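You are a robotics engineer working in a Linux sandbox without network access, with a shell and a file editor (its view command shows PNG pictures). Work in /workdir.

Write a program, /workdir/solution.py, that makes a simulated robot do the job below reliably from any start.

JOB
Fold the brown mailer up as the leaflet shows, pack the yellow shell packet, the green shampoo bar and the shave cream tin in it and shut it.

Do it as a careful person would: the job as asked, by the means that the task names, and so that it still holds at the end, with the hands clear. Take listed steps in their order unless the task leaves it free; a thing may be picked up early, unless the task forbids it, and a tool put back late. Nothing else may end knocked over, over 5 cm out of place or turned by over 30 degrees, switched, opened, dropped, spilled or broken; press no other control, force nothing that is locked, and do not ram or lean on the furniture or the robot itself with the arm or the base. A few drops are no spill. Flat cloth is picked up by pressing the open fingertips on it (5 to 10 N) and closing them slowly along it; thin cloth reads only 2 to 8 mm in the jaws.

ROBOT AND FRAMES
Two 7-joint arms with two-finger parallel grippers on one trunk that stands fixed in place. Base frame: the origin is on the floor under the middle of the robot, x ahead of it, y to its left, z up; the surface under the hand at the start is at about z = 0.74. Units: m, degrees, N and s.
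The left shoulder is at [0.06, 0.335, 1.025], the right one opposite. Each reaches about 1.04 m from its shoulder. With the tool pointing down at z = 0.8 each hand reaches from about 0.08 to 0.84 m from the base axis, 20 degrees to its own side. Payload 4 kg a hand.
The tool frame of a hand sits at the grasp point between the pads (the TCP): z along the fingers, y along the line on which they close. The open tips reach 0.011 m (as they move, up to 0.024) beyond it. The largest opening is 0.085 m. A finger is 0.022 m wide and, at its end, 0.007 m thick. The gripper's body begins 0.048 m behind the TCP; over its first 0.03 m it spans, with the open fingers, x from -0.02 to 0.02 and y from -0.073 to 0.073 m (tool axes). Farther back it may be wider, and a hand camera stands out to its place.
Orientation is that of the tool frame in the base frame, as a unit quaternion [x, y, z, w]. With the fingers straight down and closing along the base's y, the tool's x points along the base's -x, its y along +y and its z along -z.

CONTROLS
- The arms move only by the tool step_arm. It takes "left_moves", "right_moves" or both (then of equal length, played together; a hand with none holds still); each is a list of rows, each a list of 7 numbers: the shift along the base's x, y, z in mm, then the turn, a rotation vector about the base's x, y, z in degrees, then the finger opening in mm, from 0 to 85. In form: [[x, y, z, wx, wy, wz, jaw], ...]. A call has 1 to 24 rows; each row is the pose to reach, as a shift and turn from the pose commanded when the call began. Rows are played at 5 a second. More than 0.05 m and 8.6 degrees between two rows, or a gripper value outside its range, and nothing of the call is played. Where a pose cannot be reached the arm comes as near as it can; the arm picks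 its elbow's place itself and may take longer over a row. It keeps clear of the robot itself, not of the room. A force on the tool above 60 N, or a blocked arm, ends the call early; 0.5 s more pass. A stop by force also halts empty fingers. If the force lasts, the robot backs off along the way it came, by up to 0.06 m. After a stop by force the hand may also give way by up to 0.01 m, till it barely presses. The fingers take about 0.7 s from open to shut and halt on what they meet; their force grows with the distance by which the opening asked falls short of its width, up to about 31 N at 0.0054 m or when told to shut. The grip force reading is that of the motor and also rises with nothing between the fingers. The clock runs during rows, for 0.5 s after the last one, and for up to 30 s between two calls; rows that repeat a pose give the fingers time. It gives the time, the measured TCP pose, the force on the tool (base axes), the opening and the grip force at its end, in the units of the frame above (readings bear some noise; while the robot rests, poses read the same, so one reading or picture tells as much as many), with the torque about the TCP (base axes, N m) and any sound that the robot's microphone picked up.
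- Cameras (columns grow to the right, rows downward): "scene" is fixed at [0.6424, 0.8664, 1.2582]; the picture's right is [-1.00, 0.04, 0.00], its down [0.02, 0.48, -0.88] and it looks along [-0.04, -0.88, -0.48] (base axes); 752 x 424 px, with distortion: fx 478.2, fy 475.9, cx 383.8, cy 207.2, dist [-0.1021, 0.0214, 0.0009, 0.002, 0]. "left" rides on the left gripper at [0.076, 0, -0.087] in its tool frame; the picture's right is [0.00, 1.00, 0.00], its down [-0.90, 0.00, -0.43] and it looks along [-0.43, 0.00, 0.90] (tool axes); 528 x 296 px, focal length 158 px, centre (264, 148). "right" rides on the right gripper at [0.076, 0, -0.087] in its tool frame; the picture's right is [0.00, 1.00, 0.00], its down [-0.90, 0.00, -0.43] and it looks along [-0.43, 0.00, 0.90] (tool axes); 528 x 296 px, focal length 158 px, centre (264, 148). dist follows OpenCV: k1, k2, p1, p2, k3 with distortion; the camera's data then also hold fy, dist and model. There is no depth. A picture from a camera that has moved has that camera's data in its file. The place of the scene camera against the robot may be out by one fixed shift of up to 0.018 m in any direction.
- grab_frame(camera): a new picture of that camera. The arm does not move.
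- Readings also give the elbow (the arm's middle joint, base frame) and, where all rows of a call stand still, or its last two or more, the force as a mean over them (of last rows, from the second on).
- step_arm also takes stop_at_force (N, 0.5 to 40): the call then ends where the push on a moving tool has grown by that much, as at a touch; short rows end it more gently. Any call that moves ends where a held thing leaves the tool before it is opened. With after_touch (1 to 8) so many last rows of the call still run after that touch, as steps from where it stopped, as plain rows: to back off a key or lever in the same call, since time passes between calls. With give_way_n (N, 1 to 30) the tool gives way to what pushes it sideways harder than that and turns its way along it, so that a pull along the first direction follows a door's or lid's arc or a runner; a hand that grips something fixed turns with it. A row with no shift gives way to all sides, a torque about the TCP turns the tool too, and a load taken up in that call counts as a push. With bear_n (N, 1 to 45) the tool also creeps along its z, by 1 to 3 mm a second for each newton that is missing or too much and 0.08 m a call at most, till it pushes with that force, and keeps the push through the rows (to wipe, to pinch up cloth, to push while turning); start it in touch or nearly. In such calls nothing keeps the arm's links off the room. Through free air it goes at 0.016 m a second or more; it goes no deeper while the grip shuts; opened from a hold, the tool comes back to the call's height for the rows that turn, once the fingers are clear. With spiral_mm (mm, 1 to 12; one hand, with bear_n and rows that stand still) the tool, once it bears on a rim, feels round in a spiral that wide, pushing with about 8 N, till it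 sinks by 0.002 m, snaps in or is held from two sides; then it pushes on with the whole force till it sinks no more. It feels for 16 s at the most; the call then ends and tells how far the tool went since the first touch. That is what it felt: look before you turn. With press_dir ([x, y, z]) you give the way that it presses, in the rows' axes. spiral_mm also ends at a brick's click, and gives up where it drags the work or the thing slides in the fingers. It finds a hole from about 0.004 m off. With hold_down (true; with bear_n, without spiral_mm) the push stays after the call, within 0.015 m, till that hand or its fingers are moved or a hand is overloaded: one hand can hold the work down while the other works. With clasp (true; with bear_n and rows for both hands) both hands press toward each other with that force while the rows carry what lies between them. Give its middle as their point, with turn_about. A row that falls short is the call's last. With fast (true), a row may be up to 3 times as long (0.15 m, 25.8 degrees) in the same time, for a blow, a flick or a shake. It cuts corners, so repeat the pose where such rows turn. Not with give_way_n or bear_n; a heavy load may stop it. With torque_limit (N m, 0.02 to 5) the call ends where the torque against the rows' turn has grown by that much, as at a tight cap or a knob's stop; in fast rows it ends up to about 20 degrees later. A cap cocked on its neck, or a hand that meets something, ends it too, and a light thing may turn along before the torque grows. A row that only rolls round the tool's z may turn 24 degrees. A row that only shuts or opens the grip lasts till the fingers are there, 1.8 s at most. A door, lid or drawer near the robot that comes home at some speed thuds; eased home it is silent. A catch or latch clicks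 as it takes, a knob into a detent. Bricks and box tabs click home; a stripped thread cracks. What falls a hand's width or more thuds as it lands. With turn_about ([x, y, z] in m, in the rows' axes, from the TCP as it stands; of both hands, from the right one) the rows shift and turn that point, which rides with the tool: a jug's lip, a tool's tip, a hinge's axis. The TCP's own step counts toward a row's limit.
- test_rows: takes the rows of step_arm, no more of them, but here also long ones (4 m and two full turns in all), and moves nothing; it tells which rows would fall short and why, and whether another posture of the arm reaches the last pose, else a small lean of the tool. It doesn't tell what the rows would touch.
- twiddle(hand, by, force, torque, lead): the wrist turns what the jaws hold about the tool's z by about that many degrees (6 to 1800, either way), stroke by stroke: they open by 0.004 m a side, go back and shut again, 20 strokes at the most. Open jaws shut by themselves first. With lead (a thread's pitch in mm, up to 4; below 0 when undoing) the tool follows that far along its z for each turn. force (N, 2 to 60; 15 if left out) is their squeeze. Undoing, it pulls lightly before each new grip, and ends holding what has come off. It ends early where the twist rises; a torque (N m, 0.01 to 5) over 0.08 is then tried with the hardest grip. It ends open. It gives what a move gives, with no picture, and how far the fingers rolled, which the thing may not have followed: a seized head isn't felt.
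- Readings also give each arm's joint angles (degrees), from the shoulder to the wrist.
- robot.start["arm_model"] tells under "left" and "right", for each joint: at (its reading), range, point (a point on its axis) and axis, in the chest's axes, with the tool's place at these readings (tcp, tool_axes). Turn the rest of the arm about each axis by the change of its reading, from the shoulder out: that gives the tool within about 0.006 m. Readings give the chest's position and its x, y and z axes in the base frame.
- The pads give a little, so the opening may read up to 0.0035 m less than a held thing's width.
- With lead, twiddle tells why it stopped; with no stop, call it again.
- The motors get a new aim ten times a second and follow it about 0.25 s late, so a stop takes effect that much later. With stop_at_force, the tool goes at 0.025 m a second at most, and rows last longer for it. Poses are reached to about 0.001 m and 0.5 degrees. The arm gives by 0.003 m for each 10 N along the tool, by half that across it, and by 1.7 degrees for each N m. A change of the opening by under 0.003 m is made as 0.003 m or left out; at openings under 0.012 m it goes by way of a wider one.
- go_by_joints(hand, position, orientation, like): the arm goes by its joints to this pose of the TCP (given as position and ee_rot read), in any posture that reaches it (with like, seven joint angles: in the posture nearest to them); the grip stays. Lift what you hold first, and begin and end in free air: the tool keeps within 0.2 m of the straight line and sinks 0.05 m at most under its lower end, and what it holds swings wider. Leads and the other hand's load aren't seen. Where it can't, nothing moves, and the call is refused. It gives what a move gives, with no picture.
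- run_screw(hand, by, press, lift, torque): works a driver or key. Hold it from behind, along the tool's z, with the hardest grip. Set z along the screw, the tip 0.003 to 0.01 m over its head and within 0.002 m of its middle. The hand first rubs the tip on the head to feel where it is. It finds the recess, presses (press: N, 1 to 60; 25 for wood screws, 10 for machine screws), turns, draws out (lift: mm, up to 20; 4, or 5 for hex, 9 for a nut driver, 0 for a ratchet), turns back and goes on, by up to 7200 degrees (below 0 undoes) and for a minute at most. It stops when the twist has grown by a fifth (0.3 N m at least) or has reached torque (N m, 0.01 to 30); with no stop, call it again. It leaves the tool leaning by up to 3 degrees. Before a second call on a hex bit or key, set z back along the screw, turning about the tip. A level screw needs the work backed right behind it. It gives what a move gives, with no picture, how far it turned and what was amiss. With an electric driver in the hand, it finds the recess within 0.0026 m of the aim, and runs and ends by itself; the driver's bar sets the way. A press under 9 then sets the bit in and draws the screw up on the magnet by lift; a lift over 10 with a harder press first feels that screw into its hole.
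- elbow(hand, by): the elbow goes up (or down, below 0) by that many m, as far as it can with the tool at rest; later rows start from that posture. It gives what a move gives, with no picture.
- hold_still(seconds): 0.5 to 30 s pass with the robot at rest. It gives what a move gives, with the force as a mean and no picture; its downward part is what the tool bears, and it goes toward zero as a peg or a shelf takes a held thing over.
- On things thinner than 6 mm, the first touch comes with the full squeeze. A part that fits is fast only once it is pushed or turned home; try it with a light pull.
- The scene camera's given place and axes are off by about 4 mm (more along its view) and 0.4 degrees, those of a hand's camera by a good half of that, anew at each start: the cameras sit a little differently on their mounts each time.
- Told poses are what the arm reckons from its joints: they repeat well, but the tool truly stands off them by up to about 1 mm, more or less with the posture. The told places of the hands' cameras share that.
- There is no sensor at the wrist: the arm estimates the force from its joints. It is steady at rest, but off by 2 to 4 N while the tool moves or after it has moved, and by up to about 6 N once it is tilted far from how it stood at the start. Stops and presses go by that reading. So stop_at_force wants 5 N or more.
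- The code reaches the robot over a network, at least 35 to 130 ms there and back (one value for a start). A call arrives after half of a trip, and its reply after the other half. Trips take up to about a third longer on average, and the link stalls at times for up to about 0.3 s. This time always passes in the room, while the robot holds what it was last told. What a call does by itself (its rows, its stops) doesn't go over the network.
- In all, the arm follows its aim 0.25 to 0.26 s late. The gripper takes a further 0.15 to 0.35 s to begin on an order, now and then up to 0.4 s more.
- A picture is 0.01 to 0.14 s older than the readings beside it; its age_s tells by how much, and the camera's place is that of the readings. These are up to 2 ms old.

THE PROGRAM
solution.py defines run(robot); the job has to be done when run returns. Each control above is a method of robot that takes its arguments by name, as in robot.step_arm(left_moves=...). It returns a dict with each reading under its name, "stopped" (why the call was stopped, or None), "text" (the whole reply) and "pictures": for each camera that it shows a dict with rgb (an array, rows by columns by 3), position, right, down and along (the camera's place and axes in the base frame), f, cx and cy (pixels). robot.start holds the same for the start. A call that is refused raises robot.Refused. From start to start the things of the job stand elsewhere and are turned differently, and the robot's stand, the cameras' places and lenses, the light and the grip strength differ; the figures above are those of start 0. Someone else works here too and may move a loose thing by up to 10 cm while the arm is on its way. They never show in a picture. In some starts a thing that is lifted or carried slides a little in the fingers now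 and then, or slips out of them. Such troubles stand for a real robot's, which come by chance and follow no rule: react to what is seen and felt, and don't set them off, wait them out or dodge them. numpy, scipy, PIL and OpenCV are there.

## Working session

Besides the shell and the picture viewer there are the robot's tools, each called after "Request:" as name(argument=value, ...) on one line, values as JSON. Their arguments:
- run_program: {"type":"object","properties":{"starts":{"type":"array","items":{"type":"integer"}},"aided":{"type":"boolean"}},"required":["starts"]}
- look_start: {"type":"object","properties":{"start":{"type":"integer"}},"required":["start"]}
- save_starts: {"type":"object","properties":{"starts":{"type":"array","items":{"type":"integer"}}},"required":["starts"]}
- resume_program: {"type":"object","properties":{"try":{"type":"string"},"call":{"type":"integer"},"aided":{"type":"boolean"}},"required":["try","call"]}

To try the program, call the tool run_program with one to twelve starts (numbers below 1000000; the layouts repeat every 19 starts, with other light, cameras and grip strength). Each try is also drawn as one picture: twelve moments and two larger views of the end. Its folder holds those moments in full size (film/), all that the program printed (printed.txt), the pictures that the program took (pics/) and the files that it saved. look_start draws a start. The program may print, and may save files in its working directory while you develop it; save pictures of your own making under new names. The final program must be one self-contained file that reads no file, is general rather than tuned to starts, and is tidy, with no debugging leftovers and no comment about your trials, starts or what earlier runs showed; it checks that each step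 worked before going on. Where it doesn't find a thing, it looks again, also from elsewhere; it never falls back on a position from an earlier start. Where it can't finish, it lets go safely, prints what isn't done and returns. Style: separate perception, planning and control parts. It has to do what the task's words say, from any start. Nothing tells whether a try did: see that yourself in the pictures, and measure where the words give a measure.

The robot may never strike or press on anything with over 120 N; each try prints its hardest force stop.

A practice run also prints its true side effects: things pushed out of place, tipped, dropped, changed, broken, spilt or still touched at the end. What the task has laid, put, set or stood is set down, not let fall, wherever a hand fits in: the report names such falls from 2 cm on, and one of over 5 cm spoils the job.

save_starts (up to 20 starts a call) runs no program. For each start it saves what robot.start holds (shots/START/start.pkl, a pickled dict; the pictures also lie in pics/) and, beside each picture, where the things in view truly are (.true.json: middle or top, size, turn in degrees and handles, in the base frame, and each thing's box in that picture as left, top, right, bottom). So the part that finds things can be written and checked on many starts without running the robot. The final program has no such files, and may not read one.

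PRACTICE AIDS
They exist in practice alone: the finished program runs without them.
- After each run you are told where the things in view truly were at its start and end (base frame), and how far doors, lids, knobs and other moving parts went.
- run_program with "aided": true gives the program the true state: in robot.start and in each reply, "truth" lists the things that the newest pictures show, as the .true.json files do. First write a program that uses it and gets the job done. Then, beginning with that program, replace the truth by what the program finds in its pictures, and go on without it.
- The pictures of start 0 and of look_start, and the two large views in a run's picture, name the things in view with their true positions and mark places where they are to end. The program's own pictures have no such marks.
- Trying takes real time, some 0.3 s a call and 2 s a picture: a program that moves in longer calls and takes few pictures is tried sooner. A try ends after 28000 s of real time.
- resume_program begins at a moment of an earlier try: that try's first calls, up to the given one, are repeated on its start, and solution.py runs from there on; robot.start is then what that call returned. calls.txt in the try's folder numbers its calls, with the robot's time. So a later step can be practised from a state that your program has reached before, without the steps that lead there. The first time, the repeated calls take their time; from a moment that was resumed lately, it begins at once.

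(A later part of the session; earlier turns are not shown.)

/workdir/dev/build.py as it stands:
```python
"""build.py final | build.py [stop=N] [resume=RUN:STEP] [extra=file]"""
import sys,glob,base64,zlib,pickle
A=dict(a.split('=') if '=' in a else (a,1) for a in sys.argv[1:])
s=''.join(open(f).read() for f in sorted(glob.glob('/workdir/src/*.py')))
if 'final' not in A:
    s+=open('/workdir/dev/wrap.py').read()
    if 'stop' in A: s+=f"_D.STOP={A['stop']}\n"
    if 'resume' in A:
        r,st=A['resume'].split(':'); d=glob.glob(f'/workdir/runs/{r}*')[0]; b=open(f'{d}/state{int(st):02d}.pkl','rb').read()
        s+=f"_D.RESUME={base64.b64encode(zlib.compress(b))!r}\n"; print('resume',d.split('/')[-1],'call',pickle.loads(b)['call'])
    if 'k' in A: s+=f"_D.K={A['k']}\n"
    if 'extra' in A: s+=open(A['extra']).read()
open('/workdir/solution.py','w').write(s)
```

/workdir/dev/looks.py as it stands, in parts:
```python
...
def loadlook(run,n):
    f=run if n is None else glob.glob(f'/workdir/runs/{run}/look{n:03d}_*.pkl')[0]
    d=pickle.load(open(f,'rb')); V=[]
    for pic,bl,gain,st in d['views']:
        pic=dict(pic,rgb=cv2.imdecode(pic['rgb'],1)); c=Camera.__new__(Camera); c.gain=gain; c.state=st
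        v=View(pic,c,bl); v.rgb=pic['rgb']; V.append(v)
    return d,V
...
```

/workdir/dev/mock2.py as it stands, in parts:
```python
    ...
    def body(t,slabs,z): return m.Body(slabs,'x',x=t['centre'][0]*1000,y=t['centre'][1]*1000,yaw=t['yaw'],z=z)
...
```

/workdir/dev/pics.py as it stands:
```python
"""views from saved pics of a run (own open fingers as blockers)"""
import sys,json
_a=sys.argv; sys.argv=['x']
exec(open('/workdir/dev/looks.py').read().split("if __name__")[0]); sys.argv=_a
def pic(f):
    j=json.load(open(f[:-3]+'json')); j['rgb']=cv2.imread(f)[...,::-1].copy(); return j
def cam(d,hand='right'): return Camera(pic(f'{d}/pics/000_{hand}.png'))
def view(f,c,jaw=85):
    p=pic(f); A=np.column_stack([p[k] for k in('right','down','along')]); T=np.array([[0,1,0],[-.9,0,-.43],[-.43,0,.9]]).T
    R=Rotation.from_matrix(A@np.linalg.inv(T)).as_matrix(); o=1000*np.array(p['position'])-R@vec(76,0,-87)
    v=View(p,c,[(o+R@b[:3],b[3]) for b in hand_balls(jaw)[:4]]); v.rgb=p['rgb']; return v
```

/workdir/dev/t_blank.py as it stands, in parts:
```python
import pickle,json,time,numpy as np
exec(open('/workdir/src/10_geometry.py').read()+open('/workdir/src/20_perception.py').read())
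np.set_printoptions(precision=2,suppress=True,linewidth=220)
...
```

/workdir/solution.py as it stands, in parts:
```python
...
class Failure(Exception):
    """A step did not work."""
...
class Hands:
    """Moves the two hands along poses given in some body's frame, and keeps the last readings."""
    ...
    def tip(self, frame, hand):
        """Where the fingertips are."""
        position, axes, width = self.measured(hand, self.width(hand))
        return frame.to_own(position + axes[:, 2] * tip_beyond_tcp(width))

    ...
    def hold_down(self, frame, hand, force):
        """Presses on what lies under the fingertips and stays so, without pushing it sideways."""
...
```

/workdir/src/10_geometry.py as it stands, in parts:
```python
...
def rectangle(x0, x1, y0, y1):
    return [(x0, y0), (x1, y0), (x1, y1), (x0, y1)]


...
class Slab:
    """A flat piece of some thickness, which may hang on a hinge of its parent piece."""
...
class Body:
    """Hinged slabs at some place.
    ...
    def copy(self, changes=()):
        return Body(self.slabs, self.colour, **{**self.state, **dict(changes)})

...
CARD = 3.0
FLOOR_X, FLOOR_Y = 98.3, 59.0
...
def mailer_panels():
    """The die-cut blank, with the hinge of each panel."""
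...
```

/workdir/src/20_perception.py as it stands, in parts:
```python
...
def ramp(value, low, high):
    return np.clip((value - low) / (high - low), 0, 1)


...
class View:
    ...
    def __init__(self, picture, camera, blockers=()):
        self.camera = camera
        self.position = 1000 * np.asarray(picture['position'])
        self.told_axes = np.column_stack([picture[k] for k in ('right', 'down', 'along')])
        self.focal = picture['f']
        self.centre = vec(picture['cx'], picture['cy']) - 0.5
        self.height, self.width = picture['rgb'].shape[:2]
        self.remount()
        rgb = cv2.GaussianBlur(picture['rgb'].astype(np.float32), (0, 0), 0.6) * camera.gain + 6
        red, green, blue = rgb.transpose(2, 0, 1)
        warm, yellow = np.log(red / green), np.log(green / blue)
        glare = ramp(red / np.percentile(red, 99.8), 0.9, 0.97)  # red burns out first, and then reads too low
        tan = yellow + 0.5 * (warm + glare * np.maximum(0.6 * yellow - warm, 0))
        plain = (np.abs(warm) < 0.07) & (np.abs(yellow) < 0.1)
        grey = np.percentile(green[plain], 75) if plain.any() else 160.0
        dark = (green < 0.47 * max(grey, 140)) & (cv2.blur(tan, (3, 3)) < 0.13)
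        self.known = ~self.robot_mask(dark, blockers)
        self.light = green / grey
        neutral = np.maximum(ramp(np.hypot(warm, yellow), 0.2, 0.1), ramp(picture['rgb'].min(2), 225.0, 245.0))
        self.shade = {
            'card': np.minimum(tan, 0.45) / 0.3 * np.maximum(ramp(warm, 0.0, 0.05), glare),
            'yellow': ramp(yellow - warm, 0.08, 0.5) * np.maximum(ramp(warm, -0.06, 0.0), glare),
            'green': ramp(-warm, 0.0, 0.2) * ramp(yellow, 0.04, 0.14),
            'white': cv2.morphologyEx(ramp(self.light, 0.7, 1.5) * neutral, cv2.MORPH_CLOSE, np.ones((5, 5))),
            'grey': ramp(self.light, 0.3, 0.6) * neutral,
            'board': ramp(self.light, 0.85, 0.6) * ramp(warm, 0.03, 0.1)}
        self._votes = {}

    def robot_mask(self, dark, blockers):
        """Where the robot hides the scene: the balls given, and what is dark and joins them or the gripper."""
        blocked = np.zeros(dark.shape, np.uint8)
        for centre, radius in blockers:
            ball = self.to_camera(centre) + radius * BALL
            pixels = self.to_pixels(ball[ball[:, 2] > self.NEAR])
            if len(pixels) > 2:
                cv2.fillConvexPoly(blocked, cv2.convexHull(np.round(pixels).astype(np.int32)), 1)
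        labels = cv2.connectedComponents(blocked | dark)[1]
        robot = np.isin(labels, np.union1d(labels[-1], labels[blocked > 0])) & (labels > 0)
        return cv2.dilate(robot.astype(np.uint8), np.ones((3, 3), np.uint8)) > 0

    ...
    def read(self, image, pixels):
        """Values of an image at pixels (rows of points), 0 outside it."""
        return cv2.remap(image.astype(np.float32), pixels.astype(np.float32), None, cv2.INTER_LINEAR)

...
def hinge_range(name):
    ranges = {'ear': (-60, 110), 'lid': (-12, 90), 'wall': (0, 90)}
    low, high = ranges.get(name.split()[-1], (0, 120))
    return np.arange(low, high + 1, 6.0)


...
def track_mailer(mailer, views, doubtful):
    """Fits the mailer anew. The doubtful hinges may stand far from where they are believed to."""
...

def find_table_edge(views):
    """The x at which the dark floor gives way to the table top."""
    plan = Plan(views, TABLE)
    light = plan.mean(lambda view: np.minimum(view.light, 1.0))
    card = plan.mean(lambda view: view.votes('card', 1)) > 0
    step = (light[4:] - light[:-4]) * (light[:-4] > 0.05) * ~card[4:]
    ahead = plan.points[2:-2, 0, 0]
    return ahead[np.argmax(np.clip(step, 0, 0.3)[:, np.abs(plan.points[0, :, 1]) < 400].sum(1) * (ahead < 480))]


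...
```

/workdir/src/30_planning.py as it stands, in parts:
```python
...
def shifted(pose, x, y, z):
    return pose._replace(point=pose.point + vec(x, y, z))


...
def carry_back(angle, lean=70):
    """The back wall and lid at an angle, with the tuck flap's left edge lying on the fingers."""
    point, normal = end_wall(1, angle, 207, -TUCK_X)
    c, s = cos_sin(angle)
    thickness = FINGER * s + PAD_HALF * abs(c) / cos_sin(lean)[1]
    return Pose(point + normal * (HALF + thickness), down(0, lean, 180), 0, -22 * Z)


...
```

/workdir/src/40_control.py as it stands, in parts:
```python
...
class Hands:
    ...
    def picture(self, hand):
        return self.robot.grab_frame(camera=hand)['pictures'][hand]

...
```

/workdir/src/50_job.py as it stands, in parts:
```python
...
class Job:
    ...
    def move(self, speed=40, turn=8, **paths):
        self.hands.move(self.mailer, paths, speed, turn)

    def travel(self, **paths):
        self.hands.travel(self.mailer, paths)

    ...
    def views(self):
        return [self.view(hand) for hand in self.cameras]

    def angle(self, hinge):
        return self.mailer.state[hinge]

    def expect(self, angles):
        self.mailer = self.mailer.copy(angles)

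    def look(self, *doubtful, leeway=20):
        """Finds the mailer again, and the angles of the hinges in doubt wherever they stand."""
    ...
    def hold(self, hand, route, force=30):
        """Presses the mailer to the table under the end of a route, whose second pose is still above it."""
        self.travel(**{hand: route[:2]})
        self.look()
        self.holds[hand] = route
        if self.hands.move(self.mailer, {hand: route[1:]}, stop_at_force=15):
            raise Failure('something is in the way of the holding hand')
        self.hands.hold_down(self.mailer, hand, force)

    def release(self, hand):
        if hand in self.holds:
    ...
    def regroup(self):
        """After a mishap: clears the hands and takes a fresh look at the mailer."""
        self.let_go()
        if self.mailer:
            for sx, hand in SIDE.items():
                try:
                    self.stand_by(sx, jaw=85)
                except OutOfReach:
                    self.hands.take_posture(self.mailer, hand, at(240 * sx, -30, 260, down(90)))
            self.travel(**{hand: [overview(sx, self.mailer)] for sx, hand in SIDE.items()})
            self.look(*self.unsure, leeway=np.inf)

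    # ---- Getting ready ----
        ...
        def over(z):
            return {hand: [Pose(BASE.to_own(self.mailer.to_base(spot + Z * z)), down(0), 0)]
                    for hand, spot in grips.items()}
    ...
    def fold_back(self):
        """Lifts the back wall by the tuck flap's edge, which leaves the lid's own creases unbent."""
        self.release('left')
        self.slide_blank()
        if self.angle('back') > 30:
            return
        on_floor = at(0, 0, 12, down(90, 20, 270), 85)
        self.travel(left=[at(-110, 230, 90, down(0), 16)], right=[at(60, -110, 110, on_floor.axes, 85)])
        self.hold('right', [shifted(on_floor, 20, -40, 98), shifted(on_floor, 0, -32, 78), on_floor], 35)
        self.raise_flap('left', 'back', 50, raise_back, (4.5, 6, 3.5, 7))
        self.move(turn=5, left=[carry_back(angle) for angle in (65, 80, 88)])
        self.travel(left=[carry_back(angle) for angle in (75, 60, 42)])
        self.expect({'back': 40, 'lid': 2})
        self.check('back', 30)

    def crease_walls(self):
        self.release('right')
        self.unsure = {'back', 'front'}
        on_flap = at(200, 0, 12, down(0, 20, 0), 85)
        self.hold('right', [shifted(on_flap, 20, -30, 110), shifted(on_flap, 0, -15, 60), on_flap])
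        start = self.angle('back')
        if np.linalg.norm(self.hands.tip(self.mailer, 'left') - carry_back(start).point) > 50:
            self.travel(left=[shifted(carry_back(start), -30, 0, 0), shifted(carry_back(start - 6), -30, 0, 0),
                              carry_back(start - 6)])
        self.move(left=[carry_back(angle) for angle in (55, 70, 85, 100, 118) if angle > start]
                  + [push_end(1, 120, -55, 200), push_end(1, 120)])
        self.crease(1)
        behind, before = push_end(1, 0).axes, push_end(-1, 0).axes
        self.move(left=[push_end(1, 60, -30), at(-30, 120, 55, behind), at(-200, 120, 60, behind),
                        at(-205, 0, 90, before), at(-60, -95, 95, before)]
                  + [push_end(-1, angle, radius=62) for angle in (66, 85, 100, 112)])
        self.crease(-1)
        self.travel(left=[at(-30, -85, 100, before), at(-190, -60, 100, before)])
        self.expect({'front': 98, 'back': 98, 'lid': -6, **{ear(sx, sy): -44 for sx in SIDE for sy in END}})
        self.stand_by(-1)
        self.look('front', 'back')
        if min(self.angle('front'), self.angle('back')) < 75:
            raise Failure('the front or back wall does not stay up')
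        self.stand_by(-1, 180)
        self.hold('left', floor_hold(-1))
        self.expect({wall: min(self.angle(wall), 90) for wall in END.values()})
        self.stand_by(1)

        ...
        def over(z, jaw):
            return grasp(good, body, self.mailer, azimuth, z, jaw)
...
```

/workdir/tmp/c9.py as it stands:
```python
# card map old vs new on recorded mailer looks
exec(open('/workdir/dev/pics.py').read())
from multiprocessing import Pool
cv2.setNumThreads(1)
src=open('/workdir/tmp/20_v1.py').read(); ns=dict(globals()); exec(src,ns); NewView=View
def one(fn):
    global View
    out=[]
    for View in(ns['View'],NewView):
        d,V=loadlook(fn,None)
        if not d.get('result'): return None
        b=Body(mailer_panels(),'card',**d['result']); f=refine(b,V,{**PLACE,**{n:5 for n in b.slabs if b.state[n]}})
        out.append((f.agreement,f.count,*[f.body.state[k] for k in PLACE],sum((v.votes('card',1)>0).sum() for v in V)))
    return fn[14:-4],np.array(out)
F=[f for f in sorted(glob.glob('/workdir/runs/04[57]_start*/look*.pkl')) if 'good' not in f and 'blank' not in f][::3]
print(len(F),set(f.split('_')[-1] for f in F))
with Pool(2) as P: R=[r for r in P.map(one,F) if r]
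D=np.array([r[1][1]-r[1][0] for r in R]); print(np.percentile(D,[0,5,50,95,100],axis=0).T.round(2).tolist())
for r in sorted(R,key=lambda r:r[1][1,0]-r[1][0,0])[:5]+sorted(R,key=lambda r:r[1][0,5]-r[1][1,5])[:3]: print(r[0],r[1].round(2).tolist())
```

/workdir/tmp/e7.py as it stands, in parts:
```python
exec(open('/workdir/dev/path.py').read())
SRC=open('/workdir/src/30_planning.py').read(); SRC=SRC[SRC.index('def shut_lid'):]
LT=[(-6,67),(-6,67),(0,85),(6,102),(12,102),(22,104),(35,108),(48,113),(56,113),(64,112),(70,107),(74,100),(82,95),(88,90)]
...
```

View /workdir/tmp/a.png

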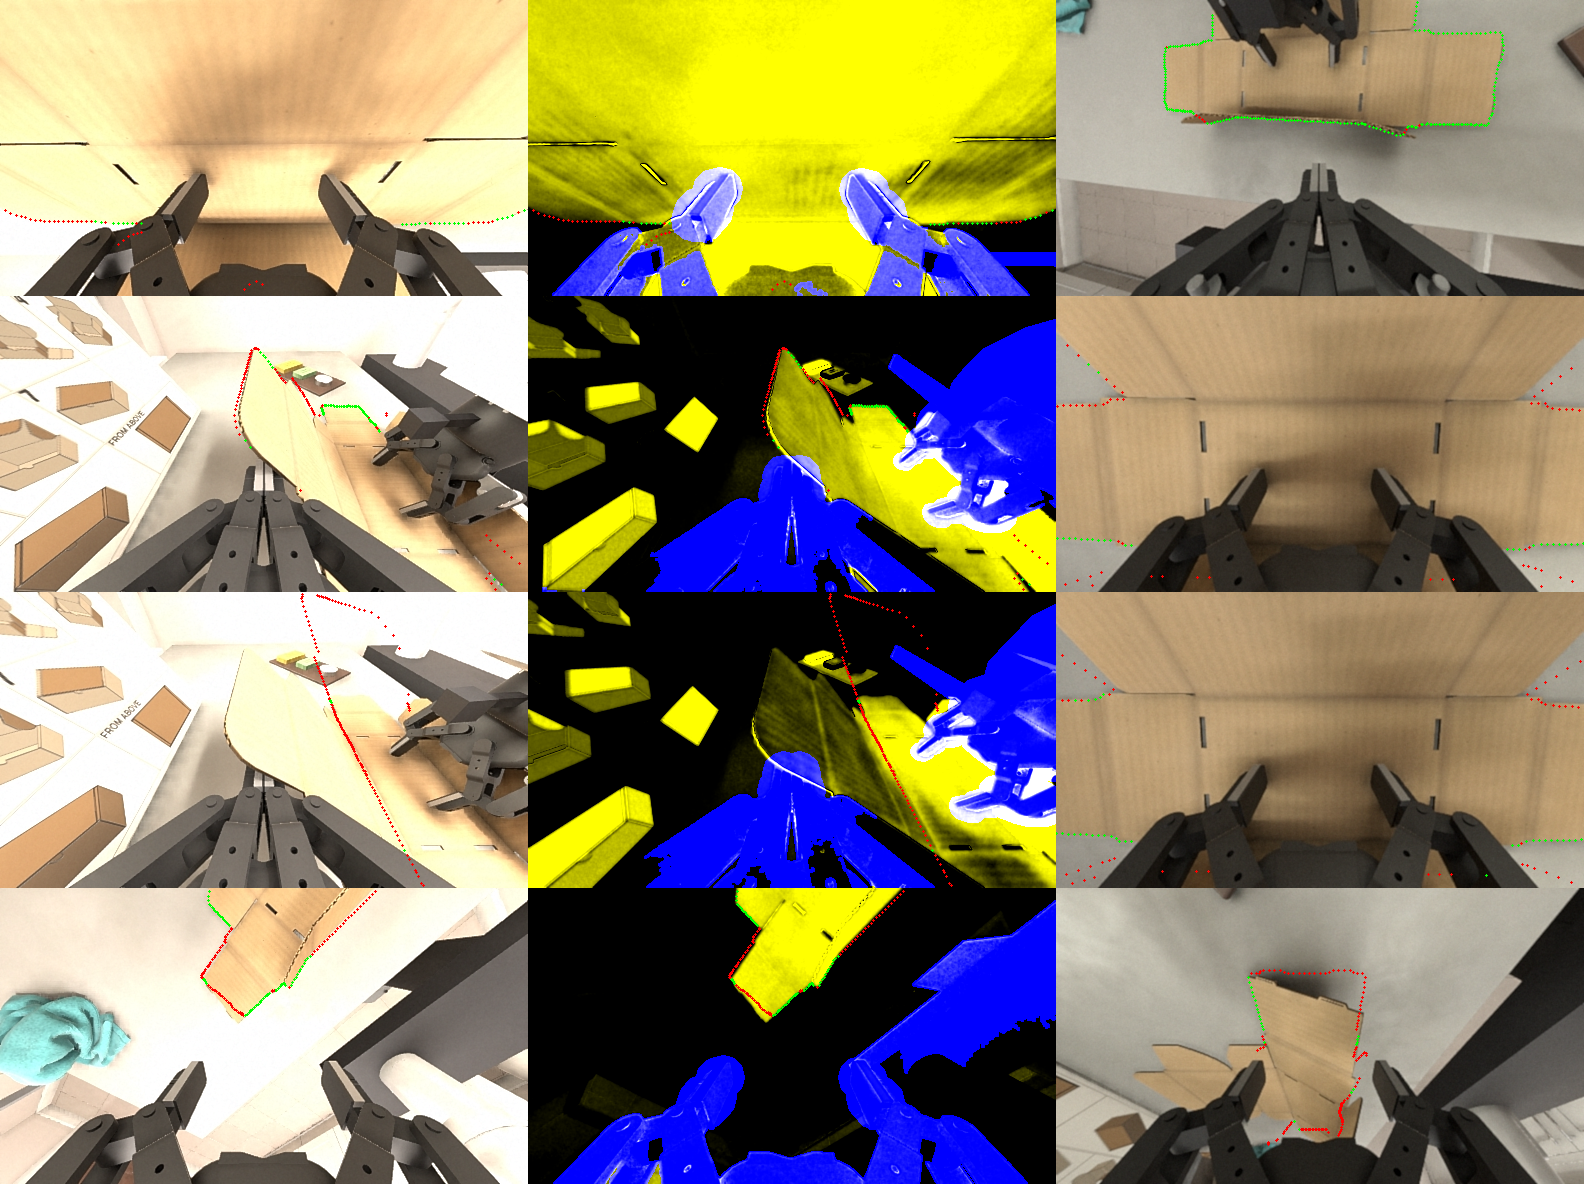

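```bash
cd /workdir; for s in 77123 1156 1018 1123 1032 1028 1115; do echo $s; awk '/^== 2/{f=1} /^== 5/{f=0} f&&/^ L/' runs/062_start$s/log.txt | sed 's/err \[[^]]*\]//' | tail -n +4 | tr '\n' '|' | cut -c1-330; echo; done; sed -n 60,192p src/10_geometry.py
```

```text
77123
 L13 ag0.86 n299  F86/87.1| L14 ag0.93 n405 | L15 ag0.84 n201 | L16 ag0.73 n133  B49/41.9 LID0/10.4| L17 ag0.87 n161  B41/39.5| L18 ag0.89 n337 | L19 ag0.83 n277  F98/97.5 B99/98.3| L20 ag0.86 n133 |

1156
 L13 ag0.90 n267  F121/86.4| L14 ag0.78 n326  F120/86.3| L15 ag0.69 n193  F117/86.3| L16 ag0.77 n227  F117/86.2 B-0/0.1| L17 ag0.65 n181  F117/86.2| L18 ag0.56 n124  F117/86.1 B49/42.0 LID0/10.5| L19 ag0.70 n171  F117/86.1 B39/39.6| L20 ag0.67 n268  F117/86.0| L21 ag0.92 n300  F99/97.6 B101/99.1| L22 ag0.90 n136 |

1018
 L11 ag0.81 n267  F106/85.9| L12 ag0.90 n399 | L13 ag0.83 n190 | L14 ag0.69 n124  B50/42.0 LID0/10.9| L15 ag0.88 n164  B38/39.3| L16 ag0.95 n323 | L17 ag0.93 n300  F99/97.6 B101/99.4| L18 ag0.93 n140 |

1123
 L13 ag0.89 n314  F86/87.0| L14 ag0.93 n412 | L15 ag0.81 n187 | L16 ag0.69 n124  B50/42.3 LID0/10.6| L17 ag0.84 n155  B39/39.8| L18 ag0.97 n366 | L19 ag0.92 n314  F99/97.6 B100/98.2| L20 ag0.84 n152 |

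1032
 L11 ag0.85 n308  F86/87.0| L12 ag0.91 n405 | L13 ag0.88 n211 | L14 ag0.74 n131  B49/41.8 LID0/10.4| L15 ag0.85 n158  B39/39.3| L16 ag0.90 n339 | L17 ag0.95 n321  F98/97.5 B99/97.9| L18 ag0.90 n148 |

1028
 L13 ag0.85 n288  F87/86.2| L14 ag0.86 n383 | L15 ag0.83 n199 | L16 ag0.65 n119  B51/41.6 LID0/10.9| L17 ag0.88 n170  B39/39.3| L18 ag0.96 n346 | L19 ag0.96 n308  F99/97.6 B100/98.4| L20 ag0.97 n153 |

1115
 L11 ag0.81 n239  F111/87.3| L12 ag0.97 n426 | L13 ag0.83 n197 | L14 ag0.68 n124  B49/42.1 LID0/10.4| L15 ag0.87 n168  B40/39.5| L16 ag0.94 n352 | L17 ag0.75 n278  F99/97.7 B100/98.3| L18 ag0.62 n137 |

    """Rotation vector in degrees that takes the axes start to the axes end."""
    return Rotation.from_matrix(end @ start.T).as_rotvec(degrees=True)


def turned(rotation_vector):
    return Rotation.from_rotvec(rotation_vector, degrees=True).as_matrix()


def rectangle(x0, x1, y0, y1):
    return [(x0, y0), (x1, y0), (x1, y1), (x0, y1)]


def round_outline(radius, corners=20):
    return [radius * vec(*cos_sin(a)) for a in np.arange(corners) * 360 / corners]


def rim_points(outline, spacing):
    """Points along a counter-clockwise outline, and the outline's direction at each."""
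    points, directions = [], []
    for a, b in zip(outline, np.roll(outline, -1, 0)):
        count = max(1, round(np.linalg.norm(b - a) / spacing))
        points += [a + (b - a) * (i + 0.5) / count for i in range(count)]
        directions += [unit(b - a)] * count
    return np.array(points), np.array(directions)


class Slab:
    """A flat piece of some thickness, which may hang on a hinge of its parent piece."""

    def __init__(self, outline, thickness, parent=None, hinge=(0, 0), axis=X):
        outline = np.array(outline, float)
        if cv2.contourArea(outline.astype(np.float32), True) < 0:
            outline = outline[::-1]
        self.outline, self.thickness = outline, thickness
        self.parent, self.hinge, self.axis = parent, vec(*hinge, thickness / 2), axis
        heights = (0, thickness)
        self.corners = np.array([(x, y, z) for z in heights for x, y in outline])
        points, directions = rim_points(outline, 5.0)
        self.samples = np.array([(x, y, z) for z in heights for x, y in points])
        self.along = np.array([(x, y, 0) for _ in heights for x, y in directions])
        self.outward = np.cross(self.along, Z)


class Body:
    """Hinged slabs at some place.

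    Its state holds x, y, z, yaw, each hinge's angle, its apparent size and the level of its colour.
    """

    def __init__(self, slabs, colour, **state):
        self.slabs, self.colour = slabs, colour
        self.state = dict.fromkeys(['x', 'y', 'yaw', *slabs], 0.0)
        self.state.update({'z': TABLE, 'size': 1.0, 'level': 1.0, **state})

    @property
    def origin(self):
        return vec(self.state['x'], self.state['y'], self.state['z'])

    @property
    def axes(self):
        return rot(Z, self.state['yaw'])

    def copy(self, changes=()):
        return Body(self.slabs, self.colour, **{**self.state, **dict(changes)})

    def to_base(self, points):
        return np.asarray(points, float) @ self.axes.T + self.origin

    def to_own(self, points):
        return (np.asarray(points, float) - self.origin) @ self.axes

    def frames(self):
        """Each slab's axes and origin in the base frame."""
        frames = {None: (self.axes * self.state['size'], self.origin)}
        for name, slab in self.slabs.items():
            axes, origin = frames[slab.parent]
            if self.state[name]:
                fold = rot(slab.axis, self.state[name])
                axes, origin = axes @ fold, origin + axes @ (slab.hinge - fold @ slab.hinge)
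            frames[name] = (axes, origin)
        return frames

    def corners(self):
        frames = self.frames()
        return [slab.corners @ frames[name][0].T + frames[name][1] for name, slab in self.slabs.items()]

    def edge_points(self):
        frames = self.frames()
        return np.vstack([slab.samples @ frames[name][0].T + frames[name][1] for name, slab in self.slabs.items()])


CARD = 3.0
FLOOR_X, FLOOR_Y = 98.3, 59.0
WALL = 71.0
EAR_X = 95.0
STRIP = 7.0
CHAIN_END = 245.5
LID, LID_X = 114.6, 87.0
TUCK_X = 83.0


def mailer_panels():
    """The die-cut blank, with the hinge of each panel."""
    def mirrored(points, sx, sy=1):
        return [(sx * x, sy * y) for x, y in points]

    def symmetric(points):
        return points + mirrored(points, -1)[::-1]

    top, roll, lid_end = FLOOR_Y + WALL, FLOOR_X + WALL, FLOOR_Y + WALL + LID
    front = symmetric([(EAR_X, -FLOOR_Y), (EAR_X, -top), (10, -top), (7, 7 - top), (2, 10 - top)])
    tuck = symmetric([(TUCK_X, lid_end), (TUCK_X, 290), (77, 304), (64, 309)])
    ear = [(EAR_X, 61.5), (146, 61.5), (150, 65), (150, 112), (125, 126), (EAR_X, 127.5)]
    inner = [(roll + STRIP, -55.5), (CHAIN_END, -53), (CHAIN_END, -43), (248, -41), (248, -21), (CHAIN_END, -19)]
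    inner += mirrored(inner, 1, -1)[::-1]
    wing = [(LID_X, 131), (100, 134), (120, 145), (135, 160), (150, 180), (150, 216), (LID_X, 238)]
    panels = {
        'floor': Slab(rectangle(-FLOOR_X, FLOOR_X, -FLOOR_Y, FLOOR_Y), CARD),
        'front': Slab(front, CARD, 'floor', (0, -FLOOR_Y), -X),
        'back': Slab(rectangle(-EAR_X, EAR_X, FLOOR_Y, top), CARD, 'floor', (0, FLOOR_Y), X),
        'lid': Slab(rectangle(-LID_X, LID_X, top, lid_end), CARD, 'back', (0, top), X),
        'tuck': Slab(tuck, CARD, 'lid', (0, lid_end), X)}
    for sx, side in SIDE.items():
        def hung(outline, parent, x, sy=1):
            return Slab(mirrored(outline, sx, sy), CARD, parent, (sx * x, 0), -sx * Y)
        for sy, end in END.items():
            panels[f'{side} {end} ear'] = hung(ear, end, EAR_X, sy)
        panels[f'{side} wall'] = hung(rectangle(FLOOR_X, roll, -60, 60), 'floor', FLOOR_X)
        panels[f'{side} strip'] = hung(rectangle(roll, roll + STRIP, -56, 56), f'{side} wall', roll)
        panels[f'{side} inner wall'] = hung(inner, f'{side} strip', roll + STRIP)
        panels[f'{side} wing'] = hung(wing, 'lid', LID_X)
    return panels
```

```bash
cd /workdir; export OMP_NUM_THREADS=1; grep -n "def carry_back" -A12 src/30_planning.py; grep -n "def overview" -A10 src/30_planning.py; python3 - <<'E'
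p='/workdir/src/20_perception.py'; s=open(p).read()
old=s[s.index("        rgb = cv2.GaussianBlur(picture['rgb']"):s.index("    def robot_mask(")]
new='''        raw = cv2.GaussianBlur(picture['rgb'].astype(np.float32), (0, 0), 0.6)
        red, green, blue = (raw * camera.gain + 6).transpose(2, 0, 1)
        warm, yellow = np.log(red / green), np.log(green / blue)
        glare = ramp(red / np.percentile(red, 99.8), 0.9, 0.97)  # red burns out first, and then reads too low
        tan = yellow + 0.5 * (warm + glare * np.maximum(0.6 * yellow - warm, 0))
        plain = (np.abs(warm) < 0.07) & (np.abs(yellow) < 0.1)
        grey = np.percentile(green[plain], 75) if plain.any() else 160.0
        dark = (green < 0.47 * max(grey, 140)) & (cv2.blur(tan, (3, 3)) < 0.13)
        self.known = ~self.robot_mask(dark, blockers)
        self.light = green / grey
        neutral = np.maximum(ramp(np.hypot(warm, yellow), 0.2, 0.1), ramp(raw.min(2), 225, 245))
        card = np.minimum(tan, 0.45) / 0.3 * np.maximum(ramp(warm, 0.0, 0.05), glare)
        bleached = ramp(raw[..., 1], 240, 250) * ramp(card, 0.05, 0.15)  # may as well be card as not
        self.shade = {
            'card': card + bleached * np.maximum(0.6 - card, 0),
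            'yellow': ramp(yellow - warm, 0.08, 0.5) * np.maximum(ramp(warm, -0.06, 0.0), glare),
            'green': ramp(-warm, 0.0, 0.2) * ramp(yellow, 0.04, 0.14),
            'white': cv2.morphologyEx(ramp(self.light, 0.7, 1.5) * neutral, cv2.MORPH_CLOSE, np.ones((5, 5))),
            'grey': ramp(self.light, 0.3, 0.6) * neutral,
            'board': ramp(self.light, 0.85, 0.6) * ramp(warm, 0.03, 0.1)}
        self._votes = {}

'''
s=s.replace(old,new)
s=s.replace("""    ranges = {'ear': (-60, 110), 'lid': (-12, 90), 'wall': (0, 90)}""","""    ranges = {'ear': (-60, 110), 'lid': (-12, 90), 'wall': (0, 90), 'front': (0, 102), 'back': (0, 102)}""")
open(p,'w').write(s)
p='/workdir/src/10_geometry.py'; s=open(p).read()
s=s.replace("""'floor': Slab(rectangle(-FLOOR_X, FLOOR_X, -FLOOR_Y, FLOOR_Y), CARD),""","""'floor': Slab(rectangle(-FLOOR_X, FLOOR_X, -FLOOR_Y, FLOOR_Y), CARD, None, (0, FLOOR_Y), -X),""")
s=s.replace('''"""The die-cut blank, with the hinge of each panel."""''','''"""The die-cut blank, with the hinge of each panel. The floor's is the edge that the blank can tip back over."""''')
open(p,'w').write(s)
E
cat > tmp/c12.py <<'E'
import sys; A=sys.argv[1:]
exec(open('/workdir/dev/pics.py').read())
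rows=[]
for a in A:
    run,n=a.split(':'); d,V=loadlook(run,int(n)); st=dict(d['state']); st['front']=min(st['front'],86)
    b=Body(mailer_panels(),'card',**st); out=[]
    for g in [b]+([b.copy({'floor':30,'back':30,'lid':0})] if 'back' in d['expected'] else []):
        f=track_mailer(g,V,d['expected']); out.append(f'ag{f.agreement:.2f} n{f.count} '+' '.join(f"{k}{f.body.state[k]:.0f}" for k in('x','y','floor','front','back')))
    print(a,d['expected'],' | '.join(out),'T',d['truth'],d['ang'].get('front'),d['ang'].get('back'))
E
python3 tmp/c12.py $(for n in 4 8 11 12 14 15 16 18; do echo 062_start1075:$n; done) 062_start1156:13 062_start1156:19 062_start1115:11 062_start1115:15 062_start1115:17; python3 tmp/c9.py
```

```text
255:def carry_back(angle, lean=70):
256-    """The back wall and lid at an angle, with the tuck flap's left edge lying on the fingers."""
257-    point, normal = end_wall(1, angle, 207, -TUCK_X)
258-    c, s = cos_sin(angle)
259-    thickness = FINGER * s + PAD_HALF * abs(c) / cos_sin(lean)[1]
260-    return Pose(point + normal * (HALF + thickness), down(0, lean, 180), 0, -22 * Z)
261-
262-
263-def raise_back(overlap):
264-    """From flat to 50 degrees."""
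265-    ready, strokes = pry((-TUCK_X, 283), 180, -Y, 1e4, 20, overlap, 13, advance=4)
266-    poses = [carry_back(angle, lean) for angle, lean in ((12, 50), (22, 60), (35, 68), (50, 70))]
267-    return ready, strokes + [Stroke(poses, 40, 5)]
105:def overview(sx, mailer):
106-    """A view from above while flaps lie on the table, and after that from the side, which takes in the lid."""
107-    if walls_closed(mailer):
108-        return at(240 * sx, -40, 170, down(outward(sx), 25, outward(sx)), 85)
109-    return at(200 * sx, -70, 210, down(90 + 45 * sx), 85)
110-
111-
112-def floor_hold(sx):
113-    """The way down between the walls to the floor, with the wrist leaning away from the other arm."""
114-    on_floor = at(46 * sx, -4, 12, down(outward(sx), 8, outward(sx)), 14)
115-    return [shifted(on_floor, 100 * sx, -26, 100), shifted(on_floor, 10 * sx, -20, 85),
062_start1075:4 () ag0.75 n343 x428 y173 floor0 front0 back0 T [ 428.   174.4 -109.2] 0.0 -0.0
062_start1075:8 () ag0.80 n284 x456 y223 floor0 front0 back0 T [456.1 223.1 -93. ] 0.0 -0.0
062_start1075:11 ('front',) ag0.92 n281 x460 y223 floor0 front87 back0 T [460.6 223.  -91.9] 85.8 0.0
062_start1075:12 () ag0.80 n355 x459 y223 floor0 front86 back0 T [459.4 222.9 -91.6] 85.7 -0.0
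062_start1075:14 ('back',) ag0.44 n79 x460 y229 floor0 front83 back50 | ag0.43 n69 x460 y231 floor30 front86 back80 T [461. 224. -93.] 85.6 41.9
062_start1075:15 ('back',) ag0.68 n138 x460 y225 floor0 front89 back38 | ag0.17 n31 x460 y221 floor30 front86 back78 T [461. 224. -93.] 85.6 39.8
062_start1075:16 ('back',) ag0.56 n166 x457 y221 floor0 front100 back60 | ag0.93 n230 x449 y221 floor32 front88 back12 T [457.6 221.  -91.9] 80.8 30.7
062_start1075:18 ('back', 'front') ag0.52 n156 x457 y221 floor0 front102 back59 | ag0.95 n233 x449 y221 floor32 front80 back27 T [457.6 221.  -91.9] 80.8 30.6
062_start1156:13 ('front',) ag0.87 n265 x461 y222 floor0 front87 back0 T [461.1 223.6 -86.6] 86.4 0.0
062_start1156:19 ('back',) ag0.84 n184 x462 y223 floor0 front87 back39 | ag0.64 n116 x463 y219 floor31 front86 back71 T [462.  224.  -91.7] 86.1 39.6
062_start1115:11 ('front',) ag0.85 n279 x456 y228 floor0 front86 back0 T [456.5 227.7 -89.8] 87.3 0.0
062_start1115:15 ('back',) ag0.87 n168 x455 y229 floor0 front84 back40 | ag0.59 n105 x455 y228 floor31 front86 back72 T [455.3 229.  -91.1] 87.2 39.5
062_start1115:17 ('front', 'back') ag0.75 n278 x446 y222 floor0 front99 back100 | ag0.38 n99 x444 y221 floor30 front83 back105 T [446.  223.  -91.3] 97.7 98.3
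267 {'track.pkl'}
[[-0.03, -0.0, 0.0, 0.0, 0.08], [-21.0, -2.0, 0.0, 1.0, 17.0], [-0.16, -0.01, 0.0, 0.0, 0.12], [-0.06, -0.01, 0.0, 0.01, 0.12], [-0.09, -0.0, 0.0, 0.01, 0.11], [0.0, 0.0, 0.0, 1.7, 2972.0]]
047_start33/look052_track [[0.94, 203.0, 468.71, 222.57, -91.25, 26852.0], [0.92, 194.0, 468.67, 222.57, -91.21, 26852.0]]
045_start18/look029_track [[0.94, 322.0, 485.01, 207.38, -99.73, 89053.0], [0.93, 319.0, 485.01, 207.41, -99.72, 89053.0]]
047_start27/look036_track [[0.74, 168.0, 469.02, 227.71, -90.16, 73624.0], [0.73, 166.0, 469.01, 227.71, -90.15, 73624.0]]
045_start10/look056_track [[0.83, 162.0, 453.63, 163.52, -96.27, 53568.0], [0.82, 162.0, 453.63, 163.52, -96.26, 53568.0]]
045_start10/look006_track [[0.77, 341.0, 444.17, 280.01, -90.82, 60727.0], [0.76, 335.0, 444.15, 280.03, -90.82, 60732.0]]
045_start10/look015_track [[0.67, 136.0, 444.38, 281.28, -92.17, 155343.0], [0.74, 153.0, 444.38, 281.32, -92.16, 158315.0]]
047_start34/look058_track [[0.88, 239.0, 468.68, 224.43, -91.59, 23633.0], [0.88, 239.0, 468.68, 224.43, -91.59, 24630.0]]
047_start26/look060_track [[0.89, 240.0, 465.02, 218.59, -88.19, 24592.0], [0.89, 240.0, 465.02, 218.59, -88.19, 25167.0]]
```

```bash
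cd /workdir; export OMP_NUM_THREADS=1; python3 - <<'E'
p='/workdir/src/20_perception.py'; s=open(p).read()
s=s.replace('''def find_table_edge(views):''','''def find_stance(mailer, views):
    """Let go with its back wall half up, the blank may stay flat or tip back onto its lid."""
    guesses = (mailer.copy({'floor': 0}), mailer.copy({'floor': 30, 'back': 30, 'lid': 0}))
    return max((track_mailer(guess, views, ['back']) for guess in guesses), key=lambda fit: fit.count).body


def find_table_edge(views):''')
open(p,'w').write(s)
p='/workdir/src/50_job.py'; s=open(p).read()
s=s.replace('''            self.look(*self.unsure, leeway=np.inf)
''','''            if 'back' in self.unsure:
                self.mailer = find_stance(self.mailer, self.views())
            self.look(*self.unsure, leeway=np.inf)
''')
s=s.replace('''        self.hands.hold_down(self.mailer, hand, force)
''','''        self.hands.hold_down(self.mailer, hand, force)
        self.expect({'floor': 0})
''')
s=s.replace('''        if self.angle('back') > 30:
            return''','''        if self.angle('back') > 30 or self.angle('floor'):
            return''')
old=s[s.index("        start = self.angle('back')\n"):s.index("        self.move(left=[carry_back(angle) for angle in (55, 70")]
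new='''        if np.linalg.norm(self.hands.tip(self.mailer, 'left') - carry_back(self.angle('back')).point) > 50:
            self.look('back')
            self.travel(left=retake_back(self.angle('back')))
        start = self.angle('back')
'''
s=s.replace(old,new)
open(p,'w').write(s)
p='/workdir/src/30_planning.py'; s=open(p).read()
s=s.replace('''def raise_back(overlap):''','''def retake_back(angle):
    """The way round the left wing and in under a lid that is partly up."""
    under = carry_back(max(angle - 8, 12))
    return [shifted(under, -90, -60, 110), shifted(under, -60, 15, 70), shifted(under, -35, 0, 0), under]


def raise_back(overlap):''')
open(p,'w').write(s)
E
sed -n '/^def shut_lid/,/^def [a-z]/p;/^def retake_roll/,/^def [a-z]/p;/^def roll_over/,/^def [a-z]/p;/^def roll_down/,/^def [a-z]/p' src/30_planning.py
cat > dev/faults.py <<'E'

# one-off faults at chosen moments: (step, nth move of that step's first attempt or of all attempts)
_FAULTS={}
_fmove=Hands.move; _cnt={}
def _mv(s,frame,paths,*a,**k):
    r=_fmove(s,frame,paths,*a,**k)
    import inspect
    st=[f for f in inspect.stack(0)]
    names=[f.function for f in st]
    if 'regroup' in names or 'let_go' in names: return r
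    for key,(fn,text,nth) in list(_FAULTS.items()):
        for f in st:
            if f.function==fn and text in _SRC[f.lineno-1]:
                _cnt[key]=_cnt.get(key,0)+1
                if _cnt[key]==nth: del _FAULTS[key]; raise Failure('injected '+key)
    return r
Hands.move=_mv
E
cat > dev/fault.py <<'E'
"""fault.py BUILDARGS -- key:function:text:nth ..."""
import sys,subprocess
i=sys.argv.index('--'); subprocess.run(['python3','/workdir/dev/build.py',*sys.argv[1:i],'extra=/workdir/dev/faults.py'])
s=open('/workdir/solution.py').read(); F={}
for a in sys.argv[i+1:]:
    k,fn,t,n=a.split('::'); F[k]=(fn,t,int(n)); assert t in s,t
open('/workdir/solution.py','w').write(s+f'_FAULTS.update({F!r})\n_SRC={[l.strip()[:70] for l in s.split(chr(10))]!r}\n')
E
python3 dev/fault.py stop=6 -- "back::fold_back::(75, 60, 42)::1"
```

```text
def roll_over(sx):
    """From the hand behind the upright side wall to the inner wall just past level."""
    climb_up = [against(*side_wall(sx, 90, 90, ROLL_Y), from_side(sx, 40)),
                against(*side_wall(sx, 90, 95, ROLL_Y), astride(sx, 35))]
    over = ((0, 16, 35, 15), (25, 16, 35, 22), (50, 15, 30, 29), (75, 15, 25, 31), (95, 15, 20), (110, 16, 15))
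    return [Stroke(climb_up), Stroke([rolling(sx, *step) for step in over], 6)]


def retake_roll(sx, wall):
def retake_roll(sx, wall):
    """The way onto a rolled side wall that has sprung out to an angle, and the stroke that rights it."""
    def behind(angle):
        axes = astride(sx, np.interp(angle, (60, 90), (28, 20)))
        return finger_against(*side_wall(sx, angle, 60, ROLL_Y), axes, finger_toward(axes, sx * X), 54)
    ready = shifted(behind(wall), 12 * sx, 0, 0)
    return ([shifted(ready, 20 * sx, 0, 85), shifted(ready, 6 * sx, 0, 45)],
            Stroke([ready] + [behind(angle) for angle in np.linspace(wall, 90, 5)], 8))


def roll_down(sx):
def roll_down(sx):
    return Stroke([rolling(sx, *step) for step in ((122, 22, 10), (132, 32, 5), (142, 45, 0), (152, 54, 0))], 6)


def pinch_wall(sx, z, jaw, span=None):
def shut_lid(lid, tuck):
    """One fingertip on the lid and one on the tuck flap steer the flap in behind the front wall.

    Returns the pose to start from and the strokes from there.
    """
    x, axes = 20, down(180, 28, 0)

    def on_tuck(lid_angle, tuck_angle, radius, gap=0, jaw=62):
        point, normal = tuck_flap(lid_angle, tuck_angle, radius, x)
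        return Pose(point + normal * (HALF + gap) + Y * jaw / 2, axes, jaw, -X * PAD_HALF)

    def on_both(lid_angle, tuck_angle, setback, radius, gap=0):
        hinge, along, inner = lid_plane(lid_angle)
        rear = hinge + along * (LID - setback) - inner * HALF + X * x
        point, normal = tuck_flap(lid_angle, tuck_angle, radius, x)
        front = point + normal * (HALF + gap)
        span = rear - front
        return Pose((rear + front) / 2, rot(X, azimuth_of(span[1:])) @ axes, np.linalg.norm(span), -X * PAD_HALF)
    bent = min(lid + 12, 48)
    bend = [on_tuck(lid, tuck, 33), on_tuck((lid + bent) / 2, 85, 35), on_tuck(bent, 102, 36)]
    lower = ((12, 102, 14, 36), (22, 104, 20, 37), (35, 108, 26, 38), (48, 113, 30, 38))
    enter = ((56, 113, 30, 38), (64, 112, 30, 36), (70, 107, 30, 32), (74, 100, 28, 28, 8), (82, 95, 25, 18, 20),
             (88, 90, 22, 8, 30))
    return on_tuck(lid, tuck, 33, 15), [Stroke(bend + [on_both(*step) for step in lower if step[0] >= bent], 8),
                                        Stroke([on_both(*step) for step in enter], 5)]
```

```bash
cd /workdir; python3 dev/fault.py -- "back::fold_back::(75, 60, 42)::1" "roll::close_side::roll_down(sx)::1" "tuck::fold_tuck::turn=6, left::1" "wing::fold_wing::self.play(hand, strokes)::1" "shut::shut::self.play('right', strokes)::1" "shut2::shut::15, 12)::1"; sed -n '/    def bear/,/    def /p' src/40_control.py; python3 -c "
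import ast;ast.parse(open('/workdir/solution.py').read())"
```

```text
    def bear(self, frame, hand, force, rows, direction=-Z, **options):
        """Pushes with a force for so many rows."""
        self.move(frame, {hand: [self.pose(frame, hand)] * rows}, bear_n=force,
                  press_dir=(frame.axes @ unit(direction)).tolist(), **options)

    def touch_down(self, frame, hand, depth):
```

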